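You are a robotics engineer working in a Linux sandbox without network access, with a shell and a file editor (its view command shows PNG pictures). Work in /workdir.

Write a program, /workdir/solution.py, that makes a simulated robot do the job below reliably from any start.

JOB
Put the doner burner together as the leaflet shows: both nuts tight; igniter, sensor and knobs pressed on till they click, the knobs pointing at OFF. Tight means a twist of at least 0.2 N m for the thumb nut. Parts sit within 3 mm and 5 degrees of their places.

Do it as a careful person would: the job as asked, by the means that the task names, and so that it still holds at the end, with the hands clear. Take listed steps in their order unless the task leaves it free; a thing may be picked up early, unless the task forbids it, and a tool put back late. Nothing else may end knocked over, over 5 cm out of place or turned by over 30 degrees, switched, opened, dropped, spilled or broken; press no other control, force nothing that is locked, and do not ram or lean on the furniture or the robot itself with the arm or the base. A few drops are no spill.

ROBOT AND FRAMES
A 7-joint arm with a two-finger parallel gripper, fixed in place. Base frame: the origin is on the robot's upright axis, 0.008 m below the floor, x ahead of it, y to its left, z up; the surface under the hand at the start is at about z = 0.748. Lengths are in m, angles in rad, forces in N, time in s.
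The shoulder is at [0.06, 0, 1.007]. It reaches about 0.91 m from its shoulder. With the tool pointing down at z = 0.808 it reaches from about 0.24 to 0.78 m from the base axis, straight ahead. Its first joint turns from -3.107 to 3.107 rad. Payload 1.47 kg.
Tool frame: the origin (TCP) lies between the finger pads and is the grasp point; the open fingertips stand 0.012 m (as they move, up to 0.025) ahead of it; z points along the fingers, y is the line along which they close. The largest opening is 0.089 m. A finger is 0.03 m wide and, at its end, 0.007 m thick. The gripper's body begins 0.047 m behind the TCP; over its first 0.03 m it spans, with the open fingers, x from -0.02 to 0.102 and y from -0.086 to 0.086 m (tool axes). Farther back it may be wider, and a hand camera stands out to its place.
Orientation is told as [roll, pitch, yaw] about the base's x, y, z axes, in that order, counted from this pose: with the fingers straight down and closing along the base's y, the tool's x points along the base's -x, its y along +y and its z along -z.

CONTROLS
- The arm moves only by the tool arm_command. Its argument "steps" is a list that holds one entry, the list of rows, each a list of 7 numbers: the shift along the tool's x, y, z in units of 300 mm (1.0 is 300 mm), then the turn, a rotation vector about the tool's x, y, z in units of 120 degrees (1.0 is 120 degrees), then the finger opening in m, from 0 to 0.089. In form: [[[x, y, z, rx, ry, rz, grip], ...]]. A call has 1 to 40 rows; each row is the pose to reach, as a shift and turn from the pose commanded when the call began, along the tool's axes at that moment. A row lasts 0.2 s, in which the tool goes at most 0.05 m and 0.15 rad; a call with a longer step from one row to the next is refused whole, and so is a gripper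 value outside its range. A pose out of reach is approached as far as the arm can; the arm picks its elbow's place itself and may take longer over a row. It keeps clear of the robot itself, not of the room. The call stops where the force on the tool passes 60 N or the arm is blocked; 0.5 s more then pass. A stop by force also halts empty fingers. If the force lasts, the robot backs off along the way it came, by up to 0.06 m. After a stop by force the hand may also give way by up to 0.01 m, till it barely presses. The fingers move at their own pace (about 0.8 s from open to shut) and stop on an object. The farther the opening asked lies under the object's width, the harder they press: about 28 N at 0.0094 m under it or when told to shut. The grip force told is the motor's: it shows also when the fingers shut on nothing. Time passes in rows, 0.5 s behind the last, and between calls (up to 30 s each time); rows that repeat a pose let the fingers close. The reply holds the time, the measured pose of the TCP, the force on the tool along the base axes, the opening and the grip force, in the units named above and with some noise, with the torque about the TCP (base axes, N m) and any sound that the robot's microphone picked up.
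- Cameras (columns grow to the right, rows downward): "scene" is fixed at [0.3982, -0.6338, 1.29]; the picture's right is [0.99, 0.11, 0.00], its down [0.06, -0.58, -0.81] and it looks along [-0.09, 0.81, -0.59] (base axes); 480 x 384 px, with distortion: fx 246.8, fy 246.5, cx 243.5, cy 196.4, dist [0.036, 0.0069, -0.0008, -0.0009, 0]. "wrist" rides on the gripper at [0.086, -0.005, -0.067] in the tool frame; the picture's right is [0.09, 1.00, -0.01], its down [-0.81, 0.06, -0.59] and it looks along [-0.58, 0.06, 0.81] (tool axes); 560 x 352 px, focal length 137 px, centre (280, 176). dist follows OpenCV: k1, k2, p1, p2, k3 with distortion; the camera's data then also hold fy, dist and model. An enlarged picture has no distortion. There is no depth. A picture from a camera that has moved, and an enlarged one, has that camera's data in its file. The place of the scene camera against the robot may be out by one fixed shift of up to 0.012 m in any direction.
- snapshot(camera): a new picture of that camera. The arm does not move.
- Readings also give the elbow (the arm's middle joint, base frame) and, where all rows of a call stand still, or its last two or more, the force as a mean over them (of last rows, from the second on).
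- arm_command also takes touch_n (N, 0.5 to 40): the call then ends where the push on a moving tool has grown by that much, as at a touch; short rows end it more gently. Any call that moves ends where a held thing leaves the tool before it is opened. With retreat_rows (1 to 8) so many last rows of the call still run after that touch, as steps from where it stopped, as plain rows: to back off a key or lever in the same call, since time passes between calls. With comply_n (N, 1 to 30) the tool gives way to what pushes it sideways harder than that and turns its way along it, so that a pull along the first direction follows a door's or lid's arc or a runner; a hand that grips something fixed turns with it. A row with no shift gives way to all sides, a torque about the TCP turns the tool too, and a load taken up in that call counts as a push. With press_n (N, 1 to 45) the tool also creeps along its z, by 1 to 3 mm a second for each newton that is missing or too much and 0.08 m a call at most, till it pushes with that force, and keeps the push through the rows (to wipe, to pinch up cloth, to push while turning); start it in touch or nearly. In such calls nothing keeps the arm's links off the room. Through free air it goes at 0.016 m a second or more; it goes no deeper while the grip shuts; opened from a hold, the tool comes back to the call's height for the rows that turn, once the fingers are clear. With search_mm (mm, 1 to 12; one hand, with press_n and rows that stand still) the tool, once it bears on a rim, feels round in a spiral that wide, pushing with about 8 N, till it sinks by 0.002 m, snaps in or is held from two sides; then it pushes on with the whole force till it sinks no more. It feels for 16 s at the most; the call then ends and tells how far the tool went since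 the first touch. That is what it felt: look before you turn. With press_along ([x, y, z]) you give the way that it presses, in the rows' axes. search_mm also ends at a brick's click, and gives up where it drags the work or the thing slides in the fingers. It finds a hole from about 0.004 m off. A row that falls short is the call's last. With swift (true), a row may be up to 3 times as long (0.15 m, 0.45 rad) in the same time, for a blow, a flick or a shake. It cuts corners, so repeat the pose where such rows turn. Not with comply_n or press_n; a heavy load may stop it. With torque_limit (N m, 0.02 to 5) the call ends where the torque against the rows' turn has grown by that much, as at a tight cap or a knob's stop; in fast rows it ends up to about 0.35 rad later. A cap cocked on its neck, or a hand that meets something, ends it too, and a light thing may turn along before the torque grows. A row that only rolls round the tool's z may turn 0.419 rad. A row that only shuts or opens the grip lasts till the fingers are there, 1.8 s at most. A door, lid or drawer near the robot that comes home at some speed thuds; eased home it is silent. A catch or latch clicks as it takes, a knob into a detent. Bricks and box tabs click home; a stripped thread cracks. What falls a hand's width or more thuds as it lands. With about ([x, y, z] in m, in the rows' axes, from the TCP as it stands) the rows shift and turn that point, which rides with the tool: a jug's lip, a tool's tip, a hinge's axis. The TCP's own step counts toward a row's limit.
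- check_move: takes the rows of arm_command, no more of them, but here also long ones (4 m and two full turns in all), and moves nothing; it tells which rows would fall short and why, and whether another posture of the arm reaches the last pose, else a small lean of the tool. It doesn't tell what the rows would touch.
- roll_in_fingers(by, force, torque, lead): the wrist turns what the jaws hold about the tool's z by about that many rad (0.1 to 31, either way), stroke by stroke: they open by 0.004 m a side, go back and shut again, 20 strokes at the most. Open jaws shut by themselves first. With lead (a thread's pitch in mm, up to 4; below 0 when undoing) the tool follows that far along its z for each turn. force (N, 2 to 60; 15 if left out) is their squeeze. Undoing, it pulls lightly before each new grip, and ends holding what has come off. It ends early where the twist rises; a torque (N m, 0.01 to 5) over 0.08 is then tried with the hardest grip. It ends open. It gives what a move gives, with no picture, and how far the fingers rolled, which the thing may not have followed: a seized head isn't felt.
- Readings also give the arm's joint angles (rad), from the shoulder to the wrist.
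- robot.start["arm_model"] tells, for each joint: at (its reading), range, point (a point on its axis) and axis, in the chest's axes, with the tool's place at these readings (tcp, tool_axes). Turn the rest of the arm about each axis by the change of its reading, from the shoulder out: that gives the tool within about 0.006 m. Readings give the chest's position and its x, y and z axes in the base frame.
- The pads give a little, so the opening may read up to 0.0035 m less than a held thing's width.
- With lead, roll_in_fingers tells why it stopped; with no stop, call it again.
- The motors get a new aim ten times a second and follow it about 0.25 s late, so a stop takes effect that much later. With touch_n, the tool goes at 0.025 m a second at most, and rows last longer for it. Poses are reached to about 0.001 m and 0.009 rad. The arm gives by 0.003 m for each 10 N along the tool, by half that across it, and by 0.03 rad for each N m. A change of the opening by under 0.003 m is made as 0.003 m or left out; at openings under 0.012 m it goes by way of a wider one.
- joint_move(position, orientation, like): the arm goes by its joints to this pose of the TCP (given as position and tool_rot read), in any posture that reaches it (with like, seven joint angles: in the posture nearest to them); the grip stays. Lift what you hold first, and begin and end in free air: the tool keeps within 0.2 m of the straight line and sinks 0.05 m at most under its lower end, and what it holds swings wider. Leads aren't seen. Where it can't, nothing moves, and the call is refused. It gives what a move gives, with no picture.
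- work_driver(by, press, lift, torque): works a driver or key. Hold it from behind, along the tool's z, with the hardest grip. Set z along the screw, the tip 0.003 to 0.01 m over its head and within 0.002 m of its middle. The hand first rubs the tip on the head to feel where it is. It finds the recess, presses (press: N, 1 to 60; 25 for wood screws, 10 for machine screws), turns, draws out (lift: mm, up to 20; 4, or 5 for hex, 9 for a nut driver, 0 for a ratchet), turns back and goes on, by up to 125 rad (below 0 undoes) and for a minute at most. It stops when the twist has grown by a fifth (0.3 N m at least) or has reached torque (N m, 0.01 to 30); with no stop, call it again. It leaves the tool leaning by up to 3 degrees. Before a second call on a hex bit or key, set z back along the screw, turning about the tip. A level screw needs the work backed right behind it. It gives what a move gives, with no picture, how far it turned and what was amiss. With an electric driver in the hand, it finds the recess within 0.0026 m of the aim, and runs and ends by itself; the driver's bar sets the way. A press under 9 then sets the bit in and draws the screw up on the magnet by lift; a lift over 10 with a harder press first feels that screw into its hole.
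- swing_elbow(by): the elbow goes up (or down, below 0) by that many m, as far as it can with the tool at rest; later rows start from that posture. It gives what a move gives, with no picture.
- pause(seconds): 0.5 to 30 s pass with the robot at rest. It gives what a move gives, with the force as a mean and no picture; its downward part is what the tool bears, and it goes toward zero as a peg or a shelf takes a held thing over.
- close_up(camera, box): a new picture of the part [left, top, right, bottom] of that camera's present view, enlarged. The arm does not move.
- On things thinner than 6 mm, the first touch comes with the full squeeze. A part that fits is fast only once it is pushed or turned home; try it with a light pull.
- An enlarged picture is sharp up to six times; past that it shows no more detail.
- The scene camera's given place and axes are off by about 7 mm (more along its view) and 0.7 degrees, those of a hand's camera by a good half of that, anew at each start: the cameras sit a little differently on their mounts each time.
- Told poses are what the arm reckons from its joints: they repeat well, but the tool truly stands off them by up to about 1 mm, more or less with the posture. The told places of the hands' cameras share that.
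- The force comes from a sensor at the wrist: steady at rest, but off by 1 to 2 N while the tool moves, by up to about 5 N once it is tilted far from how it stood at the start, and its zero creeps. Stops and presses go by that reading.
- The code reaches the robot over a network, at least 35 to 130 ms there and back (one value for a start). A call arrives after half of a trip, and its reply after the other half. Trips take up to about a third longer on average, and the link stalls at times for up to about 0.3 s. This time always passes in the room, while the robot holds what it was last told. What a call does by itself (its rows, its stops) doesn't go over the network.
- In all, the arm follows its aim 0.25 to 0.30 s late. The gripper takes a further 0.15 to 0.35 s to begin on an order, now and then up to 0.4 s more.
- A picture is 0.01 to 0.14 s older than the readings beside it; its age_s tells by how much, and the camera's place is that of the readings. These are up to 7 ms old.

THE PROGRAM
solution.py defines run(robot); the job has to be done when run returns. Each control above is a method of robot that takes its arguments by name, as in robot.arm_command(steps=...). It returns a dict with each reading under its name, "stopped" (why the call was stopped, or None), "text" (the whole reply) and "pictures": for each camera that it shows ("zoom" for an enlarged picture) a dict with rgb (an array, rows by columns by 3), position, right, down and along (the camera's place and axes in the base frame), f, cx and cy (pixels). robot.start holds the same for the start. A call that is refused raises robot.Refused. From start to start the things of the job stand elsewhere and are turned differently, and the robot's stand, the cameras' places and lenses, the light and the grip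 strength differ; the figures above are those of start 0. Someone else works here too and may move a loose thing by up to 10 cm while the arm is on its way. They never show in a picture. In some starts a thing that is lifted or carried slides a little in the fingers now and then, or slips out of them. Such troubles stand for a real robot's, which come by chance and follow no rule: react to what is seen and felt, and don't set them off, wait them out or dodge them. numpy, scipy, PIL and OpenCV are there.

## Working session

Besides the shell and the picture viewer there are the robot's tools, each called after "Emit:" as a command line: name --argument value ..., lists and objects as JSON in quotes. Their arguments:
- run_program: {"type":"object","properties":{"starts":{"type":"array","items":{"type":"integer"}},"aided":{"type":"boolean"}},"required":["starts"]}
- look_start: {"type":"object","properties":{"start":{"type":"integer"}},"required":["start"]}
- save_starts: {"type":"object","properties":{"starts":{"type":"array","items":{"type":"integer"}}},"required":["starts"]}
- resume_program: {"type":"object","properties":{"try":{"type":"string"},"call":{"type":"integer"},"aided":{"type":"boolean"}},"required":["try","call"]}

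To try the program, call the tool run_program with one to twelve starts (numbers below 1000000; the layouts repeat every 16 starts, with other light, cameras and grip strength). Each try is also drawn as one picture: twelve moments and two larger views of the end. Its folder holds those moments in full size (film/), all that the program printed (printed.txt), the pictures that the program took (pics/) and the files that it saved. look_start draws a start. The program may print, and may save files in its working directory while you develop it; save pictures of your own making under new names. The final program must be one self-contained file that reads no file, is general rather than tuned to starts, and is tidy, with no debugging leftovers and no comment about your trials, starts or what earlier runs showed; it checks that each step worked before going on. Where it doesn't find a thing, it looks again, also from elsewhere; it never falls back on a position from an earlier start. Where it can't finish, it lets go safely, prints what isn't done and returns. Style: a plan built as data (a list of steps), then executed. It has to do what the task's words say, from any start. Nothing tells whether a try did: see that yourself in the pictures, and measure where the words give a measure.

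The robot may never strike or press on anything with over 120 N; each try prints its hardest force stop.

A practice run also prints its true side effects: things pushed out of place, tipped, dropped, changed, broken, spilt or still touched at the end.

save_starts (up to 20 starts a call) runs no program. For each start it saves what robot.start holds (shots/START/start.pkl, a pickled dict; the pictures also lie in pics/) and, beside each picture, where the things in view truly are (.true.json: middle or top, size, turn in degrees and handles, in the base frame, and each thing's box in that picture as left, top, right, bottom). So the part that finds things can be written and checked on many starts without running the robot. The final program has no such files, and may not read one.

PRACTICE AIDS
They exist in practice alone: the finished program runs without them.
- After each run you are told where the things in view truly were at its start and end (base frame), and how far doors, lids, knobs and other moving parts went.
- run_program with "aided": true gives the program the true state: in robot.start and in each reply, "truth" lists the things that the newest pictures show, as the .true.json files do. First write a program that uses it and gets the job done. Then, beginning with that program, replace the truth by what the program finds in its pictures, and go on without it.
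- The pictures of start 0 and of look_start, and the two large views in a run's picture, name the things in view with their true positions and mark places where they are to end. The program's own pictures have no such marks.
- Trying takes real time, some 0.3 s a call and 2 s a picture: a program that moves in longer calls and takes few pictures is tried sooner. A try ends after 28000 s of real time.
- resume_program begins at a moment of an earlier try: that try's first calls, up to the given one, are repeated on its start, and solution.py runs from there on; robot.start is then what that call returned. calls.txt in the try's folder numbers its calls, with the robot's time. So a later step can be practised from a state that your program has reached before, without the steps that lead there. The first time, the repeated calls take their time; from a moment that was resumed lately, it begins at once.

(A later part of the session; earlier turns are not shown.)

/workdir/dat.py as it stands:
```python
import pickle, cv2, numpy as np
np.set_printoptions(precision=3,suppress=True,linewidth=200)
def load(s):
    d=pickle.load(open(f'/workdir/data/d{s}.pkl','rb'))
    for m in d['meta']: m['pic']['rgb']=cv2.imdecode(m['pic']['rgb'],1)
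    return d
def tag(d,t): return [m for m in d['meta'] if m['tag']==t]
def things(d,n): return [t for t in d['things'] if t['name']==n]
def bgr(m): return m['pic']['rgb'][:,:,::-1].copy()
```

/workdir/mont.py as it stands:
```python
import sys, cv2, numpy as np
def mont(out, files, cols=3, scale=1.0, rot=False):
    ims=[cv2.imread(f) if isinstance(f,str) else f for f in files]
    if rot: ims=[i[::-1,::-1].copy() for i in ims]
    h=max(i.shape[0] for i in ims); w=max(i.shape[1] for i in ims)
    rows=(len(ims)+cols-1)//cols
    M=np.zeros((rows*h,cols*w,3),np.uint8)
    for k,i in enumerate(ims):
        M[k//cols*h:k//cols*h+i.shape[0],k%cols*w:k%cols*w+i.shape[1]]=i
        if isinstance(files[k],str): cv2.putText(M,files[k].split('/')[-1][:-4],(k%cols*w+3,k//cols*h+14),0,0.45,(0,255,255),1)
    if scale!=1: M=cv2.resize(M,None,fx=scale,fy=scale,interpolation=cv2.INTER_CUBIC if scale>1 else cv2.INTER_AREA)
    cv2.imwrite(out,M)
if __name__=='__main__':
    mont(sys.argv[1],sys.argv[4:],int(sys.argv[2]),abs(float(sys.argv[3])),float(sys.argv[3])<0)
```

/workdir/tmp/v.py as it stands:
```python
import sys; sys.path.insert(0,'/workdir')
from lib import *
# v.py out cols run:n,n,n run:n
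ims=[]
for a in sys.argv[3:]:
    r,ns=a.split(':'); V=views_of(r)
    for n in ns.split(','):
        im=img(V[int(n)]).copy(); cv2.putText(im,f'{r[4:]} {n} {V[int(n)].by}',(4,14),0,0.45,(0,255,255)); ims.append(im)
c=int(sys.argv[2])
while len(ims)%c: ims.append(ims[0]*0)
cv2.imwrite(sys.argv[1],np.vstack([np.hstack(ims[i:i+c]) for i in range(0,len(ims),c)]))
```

```bash
cd /workdir && cat src/dbg.py ctx sm; cat lib.py; ls runs/023_start12
```

```text
# ---- development only
import pickle, time
np.set_printoptions(precision=4,suppress=True,linewidth=200)
_L=open('log.txt','w')
def log(*a): _L.write(' '.join(map(str,a))+'\n'); _L.flush()
_SKIP=('time_s','position','tool_rot','ft_force','ft_torque','grip_width','gripper_force','joint angles','elbow','joints allow','chest','mean force','taken')
_read=Arm.read
def _rd(s,r):
    import sys
    _read(s,r); ex=[l.split('; the commanded')[0].replace('the force on the tool changed by as much as was asked','TOUCH') for l in r['text'].split('\n') if not l.startswith(_SKIP)]
    f=sys._getframe(1); st=[]
    while f and f.f_code.co_name!='run':
        if f.f_code.co_name not in('follow','w','call','move'): st.append(f.f_code.co_name)
        f=f.f_back
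    y,l=yaw_and_lean(s.pose.R); q=r['joint angles']
    log('  t%.1f'%r['time_s'],'<'.join(st[:2]),s.pose.p,'y%.2f l%.2f q3 %.2f q7 %.2f'%(y,norm(l),q[2],q[6]),'F',s.force.round(1),'T',s.torque,'w%.1f %.0f'%(s.width*1000,r['gripper_force']),*ex)
    return r
Arm.read=_rd
VIEWS=[]; TRUTH={}
_cu=Eye.close_up
def _close(s,*a,**k):
    import sys
    v=_cu(s,*a,**k); v.n=len(VIEWS)
    VIEWS.append(1)
    with open('views.pkl','ab') as f: pickle.dump(dict(n=v.n,by=sys._getframe(1).f_code.co_name,t=s.arm.reply['time_s'],png=cv2.imencode('.png',v.rgb.astype('u1'))[1],f=v.f,c=v.centre+0.5,p=v.told.p,R=v.told.R,mount=(s.mount.p,s.mount.R),tool=(s.arm.pose.p,s.arm.pose.R),w=s.arm.width,truth=TRUTH.get('last')),f)
    return v
Eye.close_up=_close
class Spy:
    def __init__(s,r): s._r=r
    def __getattr__(s,n):
        f=getattr(s._r,n)
        if n not in('close_up','snapshot'): return f
        def w(**k):
            r=f(**k); TRUTH['last']=r.get('truth'); return r
        return w

def print(*a): log('PRINT',*a)
def _d(b):
    return None if b is None else '%s%s yaw%.0f tilt%.0f'%(b.kind,b.middle,np.degrees(bearing(b.pose.R[:,0])),np.degrees(angle_between(b.axis,UP)))
_NM={'tile':'burner tile','spacer':'spacer','nut':'thumb nut','knob':'gas knob','igniter':'spark igniter','sensor':'flame sensor','guard':'burner guard','case':'burner case'}
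def _t(b):
    T=[t for t in TRUTH.get('last') or [] if t['name']==_NM.get(b.kind)]
    if not T: return ''
    t=min(T,key=lambda t:norm(t['centre']-b.middle)); return 'TRUE d%s yaw%d tilt%d'%(((t['centre']-b.middle)*1000).round(1),t['yaw'],t['tilt'])
_match=match
def match(views,body,others=()):
    import sys
    m=_match(views,body,others); f=sys._getframe(1)
    if f.f_code.co_name[0]!='<' and f.f_code.co_name not in('merit','recognise'): log('    match',f.f_code.co_name,'v%s'%[v.n for v in views][-2:],'%.2f'%m,_d(body),_t(body))
    return m
def _wrap(cls,name,pre=None,post=None):
    f=getattr(cls,name)
    def w(s,*a,**k):
        if pre: log(*pre(s,*a,**k))
        r=f(s,*a,**k)
        if post: log(*post(s,r,*a,**k))
        return r
    setattr(cls,name,w)
_T0=time.process_time()
_wrap(Fitter,'do',lambda s,st:('STEP',st.name,'cpu%.0f'%(time.process_time()-_T0)))
_wrap(Scene,'recognise',None,lambda s,r,V,g,*a:('  RECOG','check' if a else 'inspect','v%s'%[v.n for v in V],_d(g),'->',_d(r),r and '%.2f'%_match(V,r,[b for b in s.things() if b is not s.board]),r and _t(r)))
_wrap(Fitter,'check',None,lambda s,r,st:('  CHECKED',st.name,'%.1f'%r))
_wrap(Strokes,'turn',None,lambda s,r,l,tw,p:('  TWIST' if tw>0.2 else '  stroke',tw,r,'%.1f'%s.turned))
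_wrap(Fitter,'pick',lambda s,p,g:('  PICK',_d(p),'lean%.0f roll%.1f play%.0f'%(np.degrees(angle_between(-UP,g.tool.R[:,2])),roll(g.tool),1000*(g.opening-g.width))))
_wrap(Fitter,'set_down',lambda s,*a:('  SETDOWN',s.held.kind))
_run=run
def run(robot):
    import traceback
    try: _run(Spy(robot))
    except Exception: log('CRASH',traceback.format_exc())
    log('END')
#!/bin/sh
# ctx RUN_START pattern before after [max]
sed 's/  */ /g' /workdir/runs/$1/log.txt | grep -m${5:-1} -B$3 -A$4 -E "$2" | cut -c1-${6:-230}
#!/bin/sh
# summary of a run number
for d in /workdir/runs/$1_start*; do echo "== $d $(grep -c STEP $d/log.txt) steps"; grep -E "PRINT|CRASH|SETDOWN|Error|line [0-9]+" $d/log.txt | cut -c1-220; grep TWIST $d/log.txt | awk '{printf "%s", substr($3,1,1)} END {print ""}'; done
"""offline helpers: exec source pieces, draw overlays"""
import sys, glob, time, json
from dat import *
from mont import mont
for _f in sorted(glob.glob('/workdir/src/[a-y]_*.py')): exec(compile(open(_f).read(),_f,'exec'))
def draw(view,bodies,others=(),k=2,crop=None,found=False):
    im=cv2.resize(np.clip(view.rgb,0,255).astype('u1')[:,:,::-1],None,fx=k,fy=k,interpolation=cv2.INTER_CUBIC).copy()
    for b in bodies:
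        e=find_edges(view,b,0.8*MM,[o for o in others if o is not b])
        for p,w in zip(e.pixels,e.weights):
            x,y=np.round((p+0.5)*k-0.5).astype(int); im[y:y+1+(k>1),x:x+1+(k>1)]=(0,255,0) if w>0.4 else (0,0,255)
    if crop:
        c=((view.project(bodies[0].middle)+0.5)*k).astype(int); h=int(crop/view.pixel_size(bodies[0].middle)*k/2)
        im=cv2.getRectSubPix(im,(2*h,2*h),(float(c[0]),float(c[1])))
    return im
def sq(im,n): return cv2.resize(im,(n,n),interpolation=cv2.INTER_AREA if im.shape[0]>n else cv2.INTER_CUBIC)
from scipy.spatial import cKDTree
def _all(shape,eye): return np.vstack([shape.fixed,shape.marks]+[e for s in shape.solids for e in s.contour(eye,shape.step)])[:,:3]
def dims_step(make,D,free,groups,window,spread):
    """groups: list of (views, body); one Gauss-Newton step of shape dims, eliminating each group's pose (spread: 7 or 13 with mount)"""
    base=make(D); pert=[make({**D,k:D[k]+1e-4}) for k in free]
    H=np.eye(len(free))*1e-2; g=np.zeros(len(free)); n=len(spread)
    for views,b in groups:
        b=replace(b,shape=base); Js=[];Es=[];Ws=[]
        for v in views:
            e=find_edges(v,b,window*MM)
            if len(e.local)==0: continue
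            eye=b.into(v.pose.p); A=_all(base,eye); idx=cKDTree(A).query(e.local)[1]
            r=edge_errors(v,b,e); J=[]
            for sh in pert:
                B=_all(sh,eye)
                loc=B[idx] if len(B)==len(A) else e.local
                J.append((edge_errors(v,b,replace(e,local=loc))-r)/1e-4)
            for d in np.eye(13)[:n]*1e-6:
                J.append((edge_errors(v,displaced(b,d),e,v.pose*Pose(d[7:10],turn(d[10:])))-r)/1e-6)
            tol=np.maximum(0.3*window*MM,0.4*e.sizes)
            Js.append(np.array(J).T);Es.append(r);Ws.append(e.weights/(1+(r/tol)**2)/(3*tol)**2)
        J=np.vstack(Js);r=np.concatenate(Es);w=np.concatenate(Ws)
        A=(J.T*w)@J; a=J.T@(w*r); m=len(free)
        C=A[m:,m:]+np.diag(1/np.maximum(spread,1e-9)**2)
        H+=A[:m,:m]-A[:m,m:]@np.linalg.solve(C,A[m:,:m]); g+=a[:m]-A[:m,m:]@np.linalg.solve(C,a[m:])
    st=-np.linalg.solve(H,g)
    return {**D,**{k:D[k]+1.3*s for k,s in zip(free,st)}}
def showD(D): print({k:round(float(v),2) for k,v in D.items()})

def calib(s):
    c=pickle.load(open('/workdir/tmp/cal.pkl','rb'))[s]; return Pose(c[0],c[1])
def true_body(kind,shape,t,sc):
    return Body(kind,shape,Pose(np.array([*t['centre'][:2],t['foot_top_z'][0]]),turn_z(np.radians(t['yaw']))),sc)

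def rundir(s): return sorted(glob.glob(f'/workdir/runs/*_start{s}'))[-1] if isinstance(s,int) else '/workdir/runs/'+s
def views_of(s,mount=None):
    out=[]
    with open(rundir(s)+'/views.pkl','rb') as f:
        while True:
            try: d=pickle.load(f)
            except EOFError: return out
            R=d['R']; v=View(dict(rgb=cv2.imdecode(d['png'],1),f=d['f'],cx=d['c'][0],cy=d['c'][1],position=d['p'],right=R[:,0],down=R[:,1],along=R[:,2]),mount or Pose(*d['mount']),[hand(Pose(*d['tool']),d['w'],False)])
            v.n,v.by,v.t,v.truth,v.tool,v.w=d['n'],d['by'],d['t'],d['truth'],Pose(*d['tool']),d['w']; out.append(v)
NAMES={'burner tile':'tile','spacer':'spacer','thumb nut':'nut','gas knob':'knob','spark igniter':'igniter','flame sensor':'sensor','parts board':'board','burner guard':'guard','guard rest':'rest','burner case':'case','burner leaflet':'leaflet'}
def truths(V): return list({(t['name'],*t['centre']):t for v in V for t in v.truth or []}.values())
def mosaic(V,z,cell=0.002,bodies=()):
    global tones
    old=tones; tones=lambda v,b:cv2.GaussianBlur(v.rgb,(0,0),b); S=Sheet(V,z,cell); tones=old
    im=S.tones[:,:,::-1].astype('u1').copy()
    for b in bodies:
        if b is None: continue
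        ij=np.round((b.cloud-S.points[0,0])[:,1::-1]/cell).astype('i4'); cv2.polylines(im,[cv2.convexHull(ij)],True,(0,255,0))
    return im[::-1,::-1].copy()
def img(v): return v.rgb[:,:,::-1].astype('u1')

def scene_of(run,V=None):
    """Scene rebuilt from a debug run's survey (no loose parts)"""
    import os
    V=V or views_of(run); mount=V[-1].told.inverse()*V[-1].pose
    S=[v for v in V if v.by=='sweep'][:15]; C=[v for v in V if v.by in('get_bearings','calibrate_on')][:7]
    for v in S+C: v.pose=v.told*mount
    fn=f'/workdir/tmp/scene_{rundir(run).split("/")[-1]}.pkl'
    if os.path.exists(fn): tone,p,R,sc,rest=pickle.load(open(fn,'rb'))
    else:
        sheet=Sheet(S,0.742,0.004); ahead=sheet.seen&(norm(sheet.points[...,:2]-[0.55,0])<0.35); tone=np.median(sheet.tones[ahead],0)*[0,1,1]
        _,case=find_large('case',S,0.742,tone,[0.97,1.03],lambda p:norm((p-SHOULDER)[...,:2])<0.85)
        case=fit(C,case,[.05,.05,.05,0,0,.2,.1],(14,12,10,8,6,5,4,3,2,2,1.5,1,1)); p,R,sc,rest=case.pose.p,case.pose.R,case.scale,None
    old=Scene.large
    if rest is not None: Scene.large=lambda s,k,*a:rest[k] and Body(k,SHAPES[k],Pose(*rest[k][:2]),rest[k][2])
    scene=Scene(S,tone,Body('case',SHAPES['case'],Pose(p,R),sc)); Scene.large=old
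    pickle.dump((tone,p,R,sc,{k:b and (b.pose.p,b.pose.R,b.scale) for k,b in (('board',scene.board),('rest',scene.rest))}),open(fn,'wb'))
    return scene
def logged(run,fn):
    """(view numbers, kind, middle) of the match lines of a function"""
    import re; out={}
    for l in open(rundir(run)+'/log.txt'):
        m=re.match(r'\s+match %s v\[(.*?)\] \S+ (\w+)\[(.*?)\]'%fn,l)
        if m: out[m[1]]=([int(x) for x in m[1].split(',')],m[2],np.array(m[3].split(),float))
    return list(out.values())
def true_near(V,kind,p):
    T=[t for v in V for t in v.truth or [] if NAMES.get(t['name'])==kind]
    return min(T,key=lambda t:norm(t['centre']-p)) if T else None
def body_at(scene,kind,t):
    b=scene.part(kind,Pose(R=turn_z(np.radians(t['yaw'])))); return b.at(b.pose.shifted(t['centre']-b.middle))
calls.txt
film
film.png
log.txt
pics
printed.txt
solution.py
views.pkl
```

```bash
cd /workdir && for s in 12 14 15; do echo == $s; grep -E "STEP|RECOG|PICK|SETDOWN|PRINT|CHECKED" runs/023_start$s/log.txt | cut -c1-210 | tail -22; done
```

```text
== 12
  PICK igniter[ 0.6095 -0.4738  0.7747] yaw-0 tilt0 lean4 roll0.1 play14
  RECOG inspect v[78, 79] igniter[ 0.6799 -0.006   0.8137] yaw50 tilt0 -> igniter[ 0.6793 -0.0064  0.8137] yaw50 tilt0 0.85 TRUE d[-0.3  0.4 -1.7] yaw-56 tilt0
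  CHECKED igniter 3.5
STEP sensor cpu61
  RECOG inspect v[82, 83] sensor[0.5306 0.0151 0.7481] yaw-91 tilt82 -> sensor[0.5302 0.0193 0.7478] yaw-88 tilt87 0.65 TRUE d[  43.8 -570.3   25.2] yaw1 tilt0
PRINT sensor: the fingers find no way to the sensor
STEP sensor cpu62
  RECOG inspect v[84, 85] sensor[0.5302 0.0193 0.7478] yaw-88 tilt87 -> sensor[0.5303 0.0194 0.7478] yaw-88 tilt87 0.58 TRUE d[  43.7 -570.4   25.2] yaw1 tilt0
PRINT sensor: the fingers find no way to the sensor
STEP sensor cpu63
  RECOG inspect v[86, 87] sensor[0.5303 0.0194 0.7478] yaw-88 tilt87 -> sensor[0.5334 0.0192 0.7478] yaw-89 tilt87 0.64 TRUE d[  40.6 -570.2   25.2] yaw1 tilt0
PRINT sensor: the fingers find no way to the sensor
STEP sensor cpu64
  RECOG inspect v[88, 89] sensor[0.5334 0.0192 0.7478] yaw-89 tilt87 -> sensor[0.533  0.0195 0.7478] yaw-89 tilt87 0.68 TRUE d[  41.  -570.5   25.2] yaw1 tilt0
PRINT sensor: the fingers find no way to the sensor
STEP sensor cpu65
  RECOG inspect v[90, 91] sensor[0.533  0.0195 0.7478] yaw-89 tilt87 -> sensor[0.5317 0.0195 0.7478] yaw-89 tilt87 0.65 TRUE d[  42.3 -570.5   25.2] yaw1 tilt0
PRINT sensor: the fingers find no way to the sensor
STEP sensor cpu67
  RECOG inspect v[92, 93] sensor[0.5317 0.0195 0.7478] yaw-89 tilt87 -> sensor[0.5343 0.0195 0.7478] yaw-89 tilt87 0.64 TRUE d[  39.7 -570.5   25.2] yaw1 tilt0
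PRINT sensor: the fingers find no way to the sensor
PRINT Stopped: sensor failed time and again. Not done: sensor, spacer 1, spacer 2, guard, nut 1, nut 2, knob 1, knob 2.
== 14
  PICK tile[0.4766 0.4649 0.7531] yaw99 tilt1 lean1 roll-0.9 play14
  RECOG inspect v[70, 71] tile[0.7412 0.1578 0.7963] yaw-72 tilt0 -> tile[0.7413 0.1577 0.797 ] yaw-72 tilt1 0.87 TRUE d[-0.3  0.3 -1. ] yaw-72 tilt0
  CHECKED tile 3 0.7
STEP tile 4 cpu57
  RECOG inspect v[73, 74] tile[0.7765 0.4117 0.7523] yaw78 tilt0 -> tile[0.7766 0.4118 0.7523] yaw78 tilt0 0.87 TRUE d[ 0.4  0.2 -0.3] yaw78 tilt0
PRINT tile 4: the fingers find no way to the tile
STEP tile 4 cpu58
  RECOG inspect v[75, 76] tile[0.7766 0.4118 0.7523] yaw78 tilt0 -> tile[0.7768 0.412  0.7523] yaw78 tilt0 0.87 TRUE d[ 0.2  0.  -0.3] yaw78 tilt0
PRINT tile 4: the fingers find no way to the tile
STEP tile 4 cpu59
  RECOG inspect v[77, 78] tile[0.7768 0.412  0.7523] yaw78 tilt0 -> tile[0.7765 0.4117 0.7516] yaw78 tilt0 0.80 TRUE d[0.5 0.3 0.4] yaw78 tilt0
PRINT tile 4: the fingers find no way to the tile
STEP tile 4 cpu60
  RECOG inspect v[79, 80] tile[0.7765 0.4117 0.7516] yaw78 tilt0 -> tile[0.7767 0.4116 0.7531] yaw78 tilt0 0.84 TRUE d[ 0.3  0.4 -1.1] yaw78 tilt0
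PRINT tile 4: the fingers find no way to the tile
STEP tile 4 cpu61
  RECOG inspect v[81, 82] tile[0.7767 0.4116 0.7531] yaw78 tilt0 -> tile[0.7766 0.4117 0.7516] yaw78 tilt0 0.85 TRUE d[0.4 0.3 0.4] yaw78 tilt0
PRINT tile 4: the fingers find no way to the tile
STEP tile 4 cpu62
  RECOG inspect v[83, 84] tile[0.7766 0.4117 0.7516] yaw78 tilt0 -> tile[0.7765 0.4118 0.7516] yaw78 tilt0 0.84 TRUE d[0.5 0.2 0.4] yaw78 tilt0
PRINT tile 4: the fingers find no way to the tile
PRINT Stopped: tile 4 failed time and again. Not done: tile 4, igniter, sensor, spacer 1, spacer 2, guard, nut 1, nut 2, knob 1, knob 2.
== 15
  RECOG inspect v[100, 101] spacer[ 0.7637 -0.2     0.7894] yaw-4 tilt0 -> spacer[ 0.7634 -0.1997  0.7894] yaw-4 tilt0 0.89 TRUE d[-0.4  0.7  0.6] yaw63 tilt0
  CHECKED spacer 2 0.0
STEP guard cpu66
  RECOG inspect v[103, 104] guard[ 0.5403 -0.0515  0.7533] yaw86 tilt0 -> guard[ 0.54   -0.0516  0.753 ] yaw86 tilt0 0.87 TRUE d[-0.  -0.4  1. ] yaw-94 tilt0
  PICK guard[ 0.54   -0.0516  0.753 ] yaw86 tilt0 lean0 roll1.5 play14
PRINT guard: the arm was stopped (stopped in row 1: the held thing left the tool; the commanded pose is now the measured one)
STEP guard cpu68
  RECOG inspect v[106, 107] guard[ 0.5399 -0.0514  0.7399] yaw86 tilt1 -> guard[ 0.5355 -0.0512  0.7376] yaw86 tilt2 0.60 TRUE d[ 2.5 -0.8 16.4] yaw-94 tilt3
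PRINT guard: the fingers find no way to the guard
STEP guard cpu71
  RECOG inspect v[108, 109] guard[ 0.5355 -0.0512  0.7376] yaw86 tilt2 -> guard[ 0.5353 -0.054   0.7372] yaw86 tilt4 0.61 TRUE d[ 2.7  2.  16.8] yaw-94 tilt3
PRINT guard: the fingers find no way to the guard
STEP guard cpu74
  RECOG inspect v[110, 111] guard[ 0.5353 -0.054   0.7372] yaw86 tilt4 -> guard[ 0.5354 -0.0537  0.7366] yaw86 tilt4 0.64 TRUE d[ 2.6  1.7 17.4] yaw-94 tilt3
PRINT guard: the fingers find no way to the guard
STEP guard cpu77
  RECOG inspect v[112, 113] guard[ 0.5354 -0.0537  0.7366] yaw86 tilt4 -> guard[ 0.5352 -0.054   0.7365] yaw86 tilt4 0.64 TRUE d[ 2.8  2.  17.5] yaw-94 tilt3
PRINT guard: the fingers find no way to the guard
STEP guard cpu79
  RECOG inspect v[114, 115] guard[ 0.5352 -0.054   0.7365] yaw86 tilt4 -> guard[ 0.5353 -0.0541  0.7369] yaw86 tilt4 0.64 TRUE d[ 2.7  2.1 17.1] yaw-94 tilt3
PRINT guard: the fingers find no way to the guard
PRINT Stopped: guard failed time and again. Not done: guard, nut 1, nut 2, knob 1, knob 2.
```

```bash
cd /workdir && grep -E "STEP|RECOG|match take|match calib" runs/023_start12/log.txt | cut -c1-210 | head -32; python3 tmp/v.py tmp/o.png 2 023_start12:82,83
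```

```text
    match calibrate_on v[25, 27] 0.67 case[ 0.6985 -0.091   0.7851] yaw-85 tilt0 TRUE d[-0.5  1.  -1.1] yaw-84 tilt0
    match take_stock v[13, 14] 0.53 guard[ 0.5151 -0.094   0.7568] yaw88 tilt0 TRUE d[ 0.9 -2.  -0.8] yaw88 tilt4
  RECOG inspect v[29, 30] guard[ 0.5151 -0.0947  0.7568] yaw88 tilt0 -> guard[ 0.5161 -0.0954  0.7571] yaw87 tilt4 0.68 TRUE d[-0.1 -0.6 -1.1] yaw88 tilt4
    match take_stock v[11] 0.80 tile[0.7079 0.2332 0.7452] yaw128 tilt0 TRUE d[ 1.1 -0.2 -1.2] yaw-52 tilt0
    match take_stock v[6] 0.70 tile[0.6357 0.1601 0.7452] yaw87 tilt0 TRUE d[ 1.3 -2.1 -1.2] yaw86 tilt0
  RECOG inspect v[31, 32] tile[0.6361 0.1598 0.7452] yaw90 tilt0 -> tile[0.6376 0.1574 0.7452] yaw86 tilt0 0.86 TRUE d[-0.6  0.6 -1.2] yaw86 tilt0
    match take_stock v[2] 0.79 tile[0.3364 0.065  0.7452] yaw71 tilt0 TRUE d[-0.4 -3.  -1.2] yaw71 tilt0
    match take_stock v[7] 0.71 tile[0.6326 0.2834 0.7452] yaw135 tilt0 TRUE d[ 0.4 -0.4 -1.2] yaw135 tilt0
  RECOG inspect v[33, 34] tile[0.6305 0.2818 0.7452] yaw133 tilt0 -> tile[0.6334 0.2834 0.7452] yaw134 tilt0 0.81 TRUE d[-0.4 -0.4 -1.2] yaw135 tilt0
    match take_stock v[4] 0.88 knob[ 0.401  -0.4781  0.7528] yaw93 tilt0 TRUE d[-1.  -0.9 -0.8] yaw93 tilt0
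    match take_stock v[5] 0.66 knob[ 0.5001 -0.4238  0.7611] yaw45 tilt0 TRUE d[ 0.9 -1.2 -0.1] yaw-119 tilt0
  RECOG inspect v[35, 36] knob[ 0.5022 -0.4227  0.7611] yaw44 tilt0 -> knob[ 0.5008 -0.4253  0.7622] yaw-119 tilt0 0.88 TRUE d[ 0.2  0.3 -1.2] yaw-119 tilt0
    match take_stock v[5] 0.87 spacer[ 0.4619 -0.195   0.7501] yaw0 tilt0 TRUE d[ 0.1 -1.  -1.1] yaw55 tilt0
    match take_stock v[5] 0.87 spacer[ 0.4535 -0.2741  0.7501] yaw0 tilt0 TRUE d[ 0.5 -0.9 -1.1] yaw105 tilt0
    match take_stock v[13] 0.74 nut[ 0.7286 -0.3587  0.7462] yaw0 tilt0 TRUE d[ 0.4 -0.3 -1.2] yaw96 tilt0
    match take_stock v[5] 0.73 nut[ 0.438  -0.3516  0.7462] yaw-0 tilt0 TRUE d[-0.  -1.4 -1.2] yaw-79 tilt0
    match take_stock v[6] 0.53 sensor[0.5356 0.0214 0.7641] yaw-0 tilt0 TRUE d[  38.4 -572.4    8.9] yaw1 tilt0
  RECOG inspect v[37, 38] sensor[0.5355 0.0217 0.7641] yaw0 tilt0 -> sensor[0.5306 0.0151 0.7481] yaw-91 tilt82 0.59 TRUE d[  43.4 -566.1   24.9] yaw1 tilt0
    match take_stock v[13] 0.74 igniter[ 0.6091 -0.4729  0.7729] yaw0 tilt0 TRUE d[-0.1 -1.1  0.1] yaw-102 tilt0
  RECOG inspect v[39, 40] igniter[ 0.6094 -0.4726  0.7729] yaw0 tilt0 -> igniter[ 0.6096 -0.4738  0.7747] yaw-0 tilt0 0.84 TRUE d[-0.6 -0.2 -1.7] yaw-102 tilt0
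STEP tile 1 cpu50
  RECOG inspect v[41, 42] tile[0.7079 0.2332 0.7452] yaw128 tilt0 -> tile[0.7086 0.2328 0.7462] yaw128 tilt1 0.80 TRUE d[ 0.4  0.2 -2.2] yaw-52 tilt0
  RECOG inspect v[46, 47] tile[0.7231 0.0347 0.7911] yaw95 tilt0 -> tile[0.723  0.0336 0.7911] yaw95 tilt0 0.88 TRUE d[ 0.   0.4 -1.1] yaw-85 tilt0
STEP tile 2 cpu52
  RECOG inspect v[49, 50] tile[0.6376 0.1574 0.7452] yaw86 tilt0 -> tile[0.6377 0.158  0.7462] yaw86 tilt1 0.80 TRUE d[-0.7 -0.  -2.2] yaw86 tilt0
  RECOG inspect v[54, 55] tile[ 0.7296 -0.038   0.7911] yaw-85 tilt0 -> tile[ 0.7298 -0.0375  0.7917] yaw-85 tilt0 0.87 TRUE d[ 0.2  0.5 -1.7] yaw-85 tilt0
STEP tile 3 cpu54
  RECOG inspect v[57, 58] tile[0.3364 0.065  0.7452] yaw71 tilt0 -> tile[0.3368 0.063  0.7466] yaw70 tilt0 0.89 TRUE d[-0.8 -1.  -2.6] yaw71 tilt0
  RECOG inspect v[62, 63] tile[ 0.7369 -0.1101  0.7911] yaw-85 tilt0 -> tile[ 0.7357 -0.11    0.7911] yaw-85 tilt0 0.86 TRUE d[ 0.3  0.  -1.1] yaw-84 tilt0
STEP tile 4 cpu56
  RECOG inspect v[65, 66] tile[0.6334 0.2834 0.7452] yaw134 tilt0 -> tile[0.6337 0.2849 0.7478] yaw135 tilt2 0.68 TRUE d[-0.7 -1.9 -3.8] yaw135 tilt0
  RECOG inspect v[70, 71] tile[ 0.744  -0.1824  0.7911] yaw95 tilt0 -> tile[ 0.7446 -0.1828  0.7911] yaw95 tilt0 0.82 TRUE d[-0.6 -0.2 -1.1] yaw96 tilt0
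```

View /workdir/tmp/o.png

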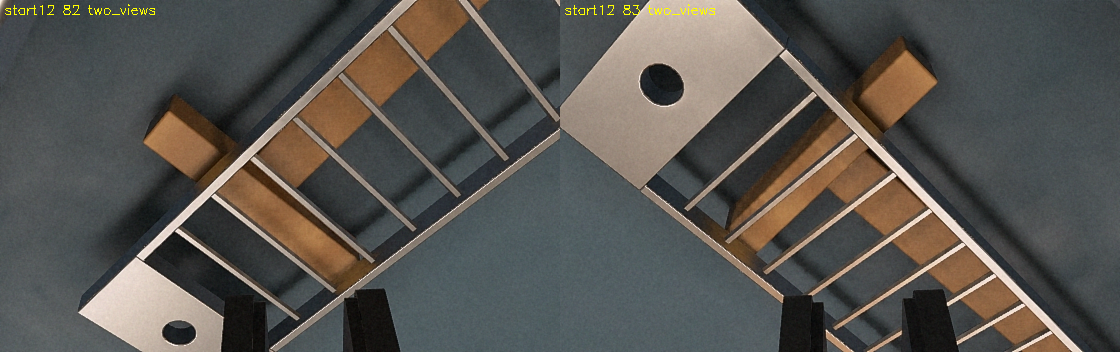

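```bash
cd /workdir && cat src/d_vision.py src/f_search.py src/g_eye.py
```

```text
# ---------------------------------------------------------------- pictures and shape fitting

class View:
    """A picture with its camera; mount corrects the camera's told pose."""

    def __init__(self, picture, mount=Pose(), blockers=()):
        self.rgb = np.asarray(picture["rgb"], np.float32)
        self.height, self.width = self.rgb.shape[:2]
        self.f, self.centre = picture["f"], np.array([picture["cx"], picture["cy"]]) - 0.5
        axes = np.column_stack([picture["right"], picture["down"], picture["along"]])
        self.told = Pose(np.array(picture["position"], float), Rotation.from_matrix(axes).as_matrix())
        self.pose = self.told * mount
        self.blockers = list(blockers)
        self.layers = {}

    def project(self, points, pose=None):
        q = (pose or self.pose).into(points)
        return self.centre + self.f * q[..., :2] / np.maximum(q[..., 2:], 1e-4)

    def onto_level(self, pixels, z):
        flat = (np.asarray(pixels, float) - self.centre) / self.f
        rays = np.concatenate([flat, np.ones_like(flat[..., :1])], -1) @ self.pose.R.T
        return self.pose.p + rays * (z - self.pose.p[2]) / np.minimum(rays[..., 2:], -1e-3)

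    def holds(self, pixels, border=1):
        return ((pixels >= border) & (pixels <= [self.width - 1 - border, self.height - 1 - border])).all(-1)

    def sees(self, points, others=()):
        seen = self.holds(self.project(points), 2)
        for body in [*self.blockers, *others]:
            seen &= ~body.hides(points, self.pose.p)
        return seen

    def pixel_size(self, points):
        return np.maximum(self.pose.into(points)[..., 2], 0.02) / self.f

    def layer(self, blur):
        """Brightness and two colour differences, blurred."""
        blur = 0.7 * 1.5 ** max(0, round(np.log(max(blur, 0.1) / 0.7) / np.log(1.5)))
        if blur not in self.layers:
            mix = np.array([[0.33, 0.34, 0.33], [1.0, 0.0, -1.0], [0.6, -1.2, 0.6]], np.float32)
            self.layers[blur] = cv2.GaussianBlur(self.rgb @ mix.T, (0, 0), blur)
        return self.layers[blur], blur


def sample(image, pixels):
    """Bilinear look-up at pixels of any array shape (..., 2)."""
    flat = pixels.reshape(-1, 2).astype(np.float32)
    padded = np.vstack([flat, np.zeros((-len(flat) % 512 or 512, 2), np.float32)]).reshape(-1, 512, 2)
    values = cv2.remap(image, padded, None, cv2.INTER_LINEAR, borderMode=cv2.BORDER_REPLICATE)
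    return values.reshape(-1, *image.shape[2:])[:len(flat)].reshape(*pixels.shape[:-1], *image.shape[2:])


@dataclass
class Edges:
    """The visible edge samples of a body in one view, and where the picture shows them."""
    local: np.ndarray
    pixels: np.ndarray
    normals: np.ndarray
    signs: np.ndarray
    sizes: np.ndarray
    found: np.ndarray = None
    weights: np.ndarray = None


def expected_edges(view, body, others=()):
    samples = body.shape.visible_edges(body.into(view.pose.p))
    samples = samples[view.sees(body.out(samples[:, :3]), others)]
    points = body.out(samples[:, :3])
    pixels = view.project(points)
    along = unit(view.project(body.out(samples[:, :3] + 0.1 * samples[:, 3:6])) - pixels)
    normals = np.column_stack([along[:, 1], -along[:, 0]])
    return Edges(samples[:, :3], pixels, normals, samples[:, 6], view.pixel_size(points))


def colour_step(image, spots, gap, signs):
    """The size of the colour step of the wanted sign across the spots: plain and as a contrast."""
    ahead, behind = sample(image, spots + gap), sample(image, spots - gap)
    step = ahead - behind
    size = np.sqrt(np.einsum("...i,...i", step, step)) * (step[..., 0] * signs >= 0)
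    return size, size / (40 + (ahead[..., 0] + behind[..., 0]) / 2)


def clearness(contrast):
    return contrast ** 2 / (contrast ** 2 + 0.05 ** 2)


def find_edges(view, body, window, others=()):
    """Looks up to window (m) to either side of each expected edge sample."""
    edges = expected_edges(view, body, others)
    if len(edges.local) == 0:
        return replace(edges, found=edges.pixels, weights=np.zeros(0))
    reach = np.maximum(window / edges.sizes, 1.5)
    image, blur = view.layer(np.median(reach) / 8)
    grid = np.linspace(-1.0, 1.0, 25)
    normals = edges.normals[:, None]
    spots = edges.pixels[:, None] + (reach[:, None] * grid)[..., None] * normals
    gap = (0.5 + 0.8 * blur) * normals
    size, contrast = colour_step(image, spots, gap, edges.signs[:, None])
    left, middle, right = size[:, :-2], size[:, 1:-1], size[:, 2:]
    merit = ((middle >= left) & (middle > right)) * np.sqrt(contrast[:, 1:-1]) * np.exp(-grid[1:-1] ** 2)
    rows, best = np.arange(len(merit)), merit.argmax(1)
    a, b, c = left[rows, best], middle[rows, best], right[rows, best]
    offset = grid[best + 1] + np.clip((c - a) / (2 * (2 * b - a - c) + 1e-9), -0.5, 0.5) * (grid[1] - grid[0])
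    edges.found = edges.pixels + (offset * reach)[:, None] * edges.normals
    edges.weights = clearness(contrast[rows, best + 1]) * (merit[rows, best] > 0) * view.holds(edges.found)
    return edges


def edge_errors(view, body, edges, camera=None):
    moved = view.project(body.out(edges.local), camera) - edges.found
    return (moved * edges.normals).sum(1) * edges.sizes


def robust_solve(errors_of, x, found, window, spread, rounds=4):
    """A Gauss-Newton step with Cauchy weights; spread is how far each unknown may be from zero."""
    weights = np.concatenate([edges.weights for edges in found])
    tolerance = np.maximum(0.3 * window, 0.4 * np.concatenate([edges.sizes for edges in found]))
    errors = errors_of(x)
    jacobian = np.column_stack([(errors_of(x + d) - errors) / 1e-5 for d in 1e-5 * np.eye(len(x))])
    prior = 1 / np.maximum(spread, 1e-9) ** 2
    move = np.zeros(len(x))
    for _ in range(rounds):
        w = weights / (1 + ((errors + jacobian @ move) / tolerance) ** 2) / (3 * tolerance) ** 2
        move = -np.linalg.solve((jacobian.T * w) @ jacobian + np.diag(prior),
                                jacobian.T @ (w * errors) + prior * x)
    return x + move


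def displaced(body, x, axes=np.eye(3)):
    """The body shifted by x[:3], turned about its middle by x[3:6] and grown by x[6]."""
    pose = body.pose.turned(axes @ x[3:6], body.middle).shifted(axes @ x[:3])
    return replace(body, pose=pose, scale=body.scale * (1 + x[6]))


def match(views, body, others=()):
    """The share of the body's expected edges that the views show where they should be."""
    hits = []
    for view in views:
        edges = find_edges(view, body, 0.8 * MM, others)
        tolerance = np.maximum(0.6 * MM, 1.0 * edges.sizes)
        hits.append(edges.weights * np.exp(-(edge_errors(view, body, edges) / tolerance) ** 2))
    hits = np.concatenate(hits)
    return hits.sum() / (len(hits) + 5)


def fit(views, body, spread, windows=(4, 2.5, 1.5, 1, 0.7), others=(), axes=np.eye(3)):
    """Moves the body onto its edges. Spread: freedom in shift (3), turn (3) and size."""
    x = np.zeros(7)
    for window in windows:
        found = [find_edges(view, displaced(body, x, axes), window * MM, others) for view in views]

        def errors_of(y):
            moved = displaced(body, y, axes)
            return np.concatenate([edge_errors(view, moved, edges) for view, edges in zip(views, found)])

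        x = robust_solve(errors_of, x, found, window * MM, np.asarray(spread, float))
    return displaced(body, x, axes)


# ---------------------------------------------------------------- searching pictures for things

@dataclass(frozen=True)
class Looks:
    """What a kind looks like. Tones are brightness, warmth and greenness against the table's."""
    low: tuple
    high: tuple
    swatches: np.ndarray    # points of the shape that have such a tone
    cell: float             # the grain of the search
    period: float           # the turn about its axis after which it looks the same; 0 if it is round


def patch(xs, ys, zs):
    return np.stack(np.meshgrid(xs, ys, zs), -1).reshape(-1, 3)


PROBE_SWATCHES = patch([-2, 2], [-2, 2], [18, 24, 30])
LOOKS = {
    "case": Looks((-3, -1, -1), (-0.15, 1, 1), np.vstack([patch(range(-125, 126, 50), [25, 45], 0),
                                                          patch(range(-45, 46, 10), [-62, -34], 0)]), 0.004, 2 * np.pi),
    "board": Looks((-0.5, 0.4, -0.3), (0.7, 1.1, 0.3), patch(range(-100, 101, 50), [-60, 0, 60], 8), 0.004, 2 * np.pi),
    "rest": Looks((-0.8, 0.35, -0.3), (0.9, 1.2, 0.3), patch([-105, 105], range(-30, 31, 10), 14), 0.003, np.pi),
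    "guard": Looks((-0.6, 0.05, -0.2), (2, 0.5, 0.2), patch([-168, -156, 156, 168], [-18, 18], 8), 0.003, np.pi),
    "tile": Looks((-0.1, 0.05, -0.2), (2, 0.7, 0.2), patch([-24, -8, 8, 24], [-14, 0, 14], 6), 0.002, np.pi),
    "igniter": Looks((-0.3, 0.05, -0.2), (2, 0.5, 0.15), PROBE_SWATCHES, 0.001, 0),
    "sensor": Looks((-1.4, 0.55, -0.5), (0.3, 2.5, 0.08), PROBE_SWATCHES, 0.001, 0),
    "spacer": Looks((-3, -0.3, -0.3), (-0.5, 0.6, 0.3), patch([-4, 4], [-4, 4], [8, 14]), 0.001, 0),
    "nut": Looks((-1.0, 0.15, -0.05), (2, 2.5, 0.7), ring_samples(0, 0, 11, 9, 5)[:, :3], 0.001, 0),
    "knob": Looks((-3, 0.0, -0.3), (0.1, 0.5, 0.3), ring_samples(0, 0, 8, 13, 7)[:, :3], 0.002, 2 * np.pi),
}


def tones(view, blur):
    red, green, blue = np.moveaxis(np.log(cv2.GaussianBlur(view.rgb, (0, 0), blur) + 10), -1, 0)
    bright = (red + green + blue) / 3
    return np.dstack([bright - np.median(bright), red - blue, green - (red + blue) / 2])


class Sheet:
    """Views laid flat onto the level z, as a grid of tones."""

    def __init__(self, views, z, cell):
        corners = np.vstack([v.onto_level(patch([0, v.width], [0, v.height], 0)[:, :2], z) for v in views])
        low, high = np.clip([corners.min(0), corners.max(0)], [0.0, -1.0, 0], [1.1, 1.0, 2])
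        axes = [np.arange(low[i], high[i] + 2 * cell, cell) for i in (0, 1)]
        self.points = np.stack(np.meshgrid(*axes, z, indexing="ij"), -1)[:, :, 0]
        self.z, self.cell = z, cell
        self.tones = np.zeros(self.points.shape, np.float32)
        off_centre = np.full(self.points.shape[:2], np.inf)
        for view in views:
            pixels = view.project(self.points)
            offset = np.abs(pixels / [view.width, view.height] - 0.5).max(-1)
            better = (offset < off_centre) & (offset < 0.5)
            better[better] = view.sees(self.points[better])
            if better.any():
                blur = 0.4 * cell / np.median(view.pixel_size(self.points[better]))
                self.tones[better] = sample(tones(view, blur), pixels[better])
                off_centre[better] = offset[better]
        self.seen = np.isfinite(off_centre)

    @cached_property
    def grain(self):
        """The way that edges run, as complex numbers of twice their angle, up to 1 in size."""
        dx, dy = (ndimage.gaussian_filter(self.tones, (0.6, 0.6, 0), order) for order in ((1, 0, 0), (0, 1, 0)))
        way = ndimage.gaussian_filter(((dy - 1j * dx) ** 2).sum(-1), 0.7)
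        size = ndimage.gaussian_filter((dx ** 2 + dy ** 2).sum(-1), 0.7)
        return (way / (size + 0.03 ** 2) * ndimage.binary_erosion(self.seen, iterations=3)).astype(np.complex64)

    def likeness(self, looks, table_tone):
        tone = self.tones - table_tone
        outside = np.maximum(np.maximum(looks.low - tone, tone - looks.high), 0) / [0.15, 0.05, 0.05]
        return (np.exp(-(outside ** 2).sum(-1)) * self.seen).astype(np.float32)

    def shadow(self, points, eye):
        """Where the points appear on the sheet."""
        return eye + (points - eye) * (self.z - eye[2]) / (points[..., 2:] - eye[2])

    def best_place(self, body, eye, spots, likeness):
        """Tries the body's middle at each of the spots (cell numbers). Gives the best score and body."""
        samples = body.shape.visible_edges(body.into(eye))
        samples = samples[::len(samples) // 130 + 1]
        middle = self.shadow(body.middle, eye)

        def cells(local):
            steps = np.round((self.shadow(body.out(local), eye) - middle) / self.cell).astype(int)
            return spots[:, None] + steps[:, 0] * self.seen.shape[1] + steps[:, 1]

        ends = [self.shadow(body.out(samples[:, :3] + t * samples[:, 3:6]), eye) for t in (0, 0.1)]
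        way = (unit(ends[1] - ends[0]) @ [1, -1j, 0]).astype(np.complex64) ** 2
        score = (self.grain.take(cells(samples[:, :3]), mode="clip") @ way).real / len(way)
        score *= likeness.take(cells(LOOKS[body.kind].swatches), mode="clip").mean(1)
        shift = self.points.reshape(-1, 3)[spots[score.argmax()]] - middle
        return score.max(), body.at(body.pose.shifted(shift * (eye[2] - body.middle[2]) / (eye[2] - self.z)))

    def best_turn(self, body, eye, spots, likeness):
        """Like best_place, but also turns the body: coarsely, and finely if that looks promising."""
        def best_among(yaws):
            return best_of(self.best_place(body.at(body.pose.turned(UP * yaw, body.middle)), eye, spots, likeness)
                           for yaw in yaws)

        yaws = yaws_to_try(body.kind, LOOKS[body.kind].period if abs(body.axis[2]) > 0.9 else 2 * np.pi)
        best = best_among(yaws[::3])
        return best_among(yaws) if best[0] > 0.4 and len(yaws) > 1 else best


def resting(kind, scale, R, foot):
    """A body with these axes whose middle is over the point foot and which rests on its level."""
    body = Body(kind, SHAPES[kind], Pose(R=R), scale)
    return body.at(Pose(foot - [*body.middle[:2], body.cloud[:, 2].min()], R))


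def yaws_to_try(kind, period):
    step = 1.5 * LOOKS[kind].cell / (SHAPES[kind].radius * MM)
    return np.linspace(0, period, int(period / step) + 1, endpoint=False)


def best_of(scored):
    return max(scored, key=lambda pair: pair[0], default=(0.0, None))


def level_fit(views, body, others=(), size=0.0):
    """Fits a roughly placed body that stays on its level; it may grow or shrink by about size."""
    looks = LOOKS[body.kind]
    turns = looks.period > 0 or abs(body.axis[2]) < 0.9
    windows = np.geomspace(1 + 2 * looks.cell / MM, 1, 6)
    return fit(views, body, [0.02, 0.02, 0, 0, 0, 0.3 * turns, size], windows, others)


def best_match(views, bodies, others=()):
    return best_of((match(views, body, others), body) for body in bodies)


def pointed(views, knob):
    """The upright knob, turned so that its mark lies on the white stripe."""
    strips = np.stack([patch(x, range(5, 15), 28) for x in (0, -3.6, 3.6)])

    def stripe(view, body):
        image, _ = view.layer(0.7 * MM / view.pixel_size(body.middle))
        middle, *flanks = sample(image, view.project(body.out(strips)))[..., 0].mean(1)
        return middle - max(flanks)

    turned = [knob.at(knob.pose.turned(knob.axis * angle)) for angle in np.arange(0, 2 * np.pi, 0.06)]
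    return max(turned, key=lambda body: sum(stripe(view, body) for view in views))


def in_fingers(view, part, tool):
    """Where a held part is, which may have slid down the fingers or tipped between them."""
    pads = tool.out([0, 0, 0.015])

    def merit(body):
        moved = body.pose * part.pose.inverse()
        slid = np.abs((moved.out(pads) - pads) @ tool.R)
        return match([view], body) - slid @ [40, 0, 8] - 0.7 * norm(turn_vector(moved.R))

    tips = np.linspace(-0.18, 0.18, 13 if part.kind == "guard" else 5)
    starts = [part.at(part.pose.turned(tool.R[:, 1] * tip, pads).shifted(tool.R @ slide * MM))
              for tip in tips for slide in patch([-2.5, 0, 2.5], 0, range(0, 13, 3))]
    spread = [0.0003, 0.001, 0.002, 0.01, 0.03, 0.01, 0]
    return max((fit([view], body, spread, (2.5, 1.5, 1, 0.7), axes=tool.R) for body in starts), key=merit)


def find_large(kind, views, level, table_tone, scales, allowed):
    """The best place on a level for one of the large flat things, with its score."""
    looks = LOOKS[kind]
    sheet = Sheet(views, resting(kind, 1, np.eye(3), UP * level).out(looks.swatches[0])[2], looks.cell)
    likeness = sheet.likeness(looks, table_tone)
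    busy = ndimage.uniform_filter(np.abs(sheet.grain), 9) > 0.25
    spots = np.flatnonzero((busy | (likeness > 0.5)) & allowed(sheet.points))
    return best_of(sheet.best_place(resting(kind, scale, turn_z(yaw), UP * level), 100 * UP, spots, likeness)
                   for scale in scales for yaw in yaws_to_try(kind, looks.period) if len(spots))


def largest_patch(mask):
    labels, _ = ndimage.label(mask)
    return labels == np.bincount(labels.ravel(), minlength=2)[1:].argmax() + 1


def find_leaflet(sheet, table_tone, case):
    """The room that the leaflet takes: it leans back from the front edge of the pale patch behind the case."""
    pale = sheet.likeness(LOOKS["guard"], table_tone) > 0.5
    pale &= (case.into(sheet.points)[..., 1] > 88) & (norm(sheet.points - case.middle) < 0.5)
    points = sheet.points[largest_patch(ndimage.binary_opening(ndimage.binary_closing(pale, iterations=2), iterations=3))]
    if len(points) * sheet.cell ** 2 < 0.01:
        return None
    fronts = []
    for yaw in np.arange(-0.7, 0.7, 0.02):
        R = case.pose.R @ turn_z(yaw)
        local = points @ R
        front = local[local[:, 1] < np.percentile(local[:, 1], 0.5) + 0.02]
        fronts.append((len(front), (R, front.min(0), front.max(0))))
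    R, low, high = best_of(fronts)[1]
    shape = Shape([Box(-15, (high[0] - low[0]) / MM + 15, 0, 350, -12, 0)], grain=12)
    return Body("leaflet", shape, Pose(R @ low, R @ turn([1.0, 0, 0])))


# ---------------------------------------------------------------- the hand camera

BESIDE_FINGERS, UNDER_FINGERS = 0.21, 0.48     # how far a line of sight slants from the tool's z
CALIBRATION_VIEWS = [   # distance, turn round the case, lean, opening
    (0.32, 0, 0, 0.08), (0.21, -1.2, 0, 0.07), (0.21, -2.3, 0, 0.055), (0.21, 0, 0.45, 0.03),
    (0.21, 1.2, 0, 0.04), (0.21, 2.3, 0, 0.06), (0.18, 0, 0, WIDE_OPEN)]


class Eye:
    def __init__(self, arm):
        self.arm = arm
        self.whole = View(arm.robot.snapshot(camera="wrist")["pictures"]["wrist"])
        self.seat = arm.pose.inverse() * self.whole.told
        self.mount = Pose()

    def viewpoint(self, target, distance, side=0.0, slant=BESIDE_FINGERS, lean=0.0):
        """A tool pose that shows the target from that distance; side turns the hand round it."""
        R = attitude(bearing(target - SHOULDER) - np.pi + side, outward(target, lean))
        sight = np.array([-np.sin(slant), 0, np.cos(slant)])
        return leaned(Pose(target - R @ (self.seat.p + distance * sight), R), target, MOST_STRETCH - 0.01)

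    def close_up(self, target, width, height=None):
        """An enlarged picture that covers so many m round the target."""
        whole, arm = self.whole, self.arm
        whole.pose = arm.pose * self.seat * self.mount
        full = np.array([whole.width, whole.height])
        share = np.clip((np.array([width, height or width]) / whole.pixel_size(target) / full).max(), 1 / 6, 0.9)
        half = full * share / 2
        middle = np.clip(whole.project(target), half, full - half)
        box = np.round([*(middle - half), *(middle + half)]).astype(int).tolist()
        picture = arm.robot.close_up(camera="wrist", box=box)["pictures"]["zoom"]
        return View(picture, self.mount, [hand(arm.pose, arm.width, whole=False)])

    def finger_view(self):
        arm = self.arm
        view = self.close_up(arm.pose.out([0, 0, 0.012]), 0.12, 0.06)
        view.blockers = []
        return view, Body("fingers", finger_outline(arm.width), arm.pose)

    def calibrate(self, case, views, finger_views):
        """Fits the camera's mount together with the case's pose and size. Gives the case."""
        x = np.zeros(13)
        spread = np.array([0.05, 0.05, 0.05, 0, 0, 0.2, 0.1] + [0.004, 0.004, 0.008, 0.01, 0.01, 0.01])

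        def mount(y):
            return Pose(y[7:10], turn(y[10:]))

        for window in (14, 12, 10, 8, 6, 5, 4, 3, 2, 2, 1.5, 1, 1):
            pairs = [(view, None) for view in views] + (finger_views if window <= 2 else [])
            found = []
            for view, fingers in pairs:
                view.pose = view.told * mount(x)
                found.append(find_edges(view, fingers or displaced(case, x), window * MM))

            def errors_of(y):
                return np.concatenate([edge_errors(view, fingers or displaced(case, y), edges, view.told * mount(y))
                                       for (view, fingers), edges in zip(pairs, found)])

            x = robust_solve(errors_of, x, found, window * MM, spread)
        self.mount = mount(x)
        return displaced(case, x)
```

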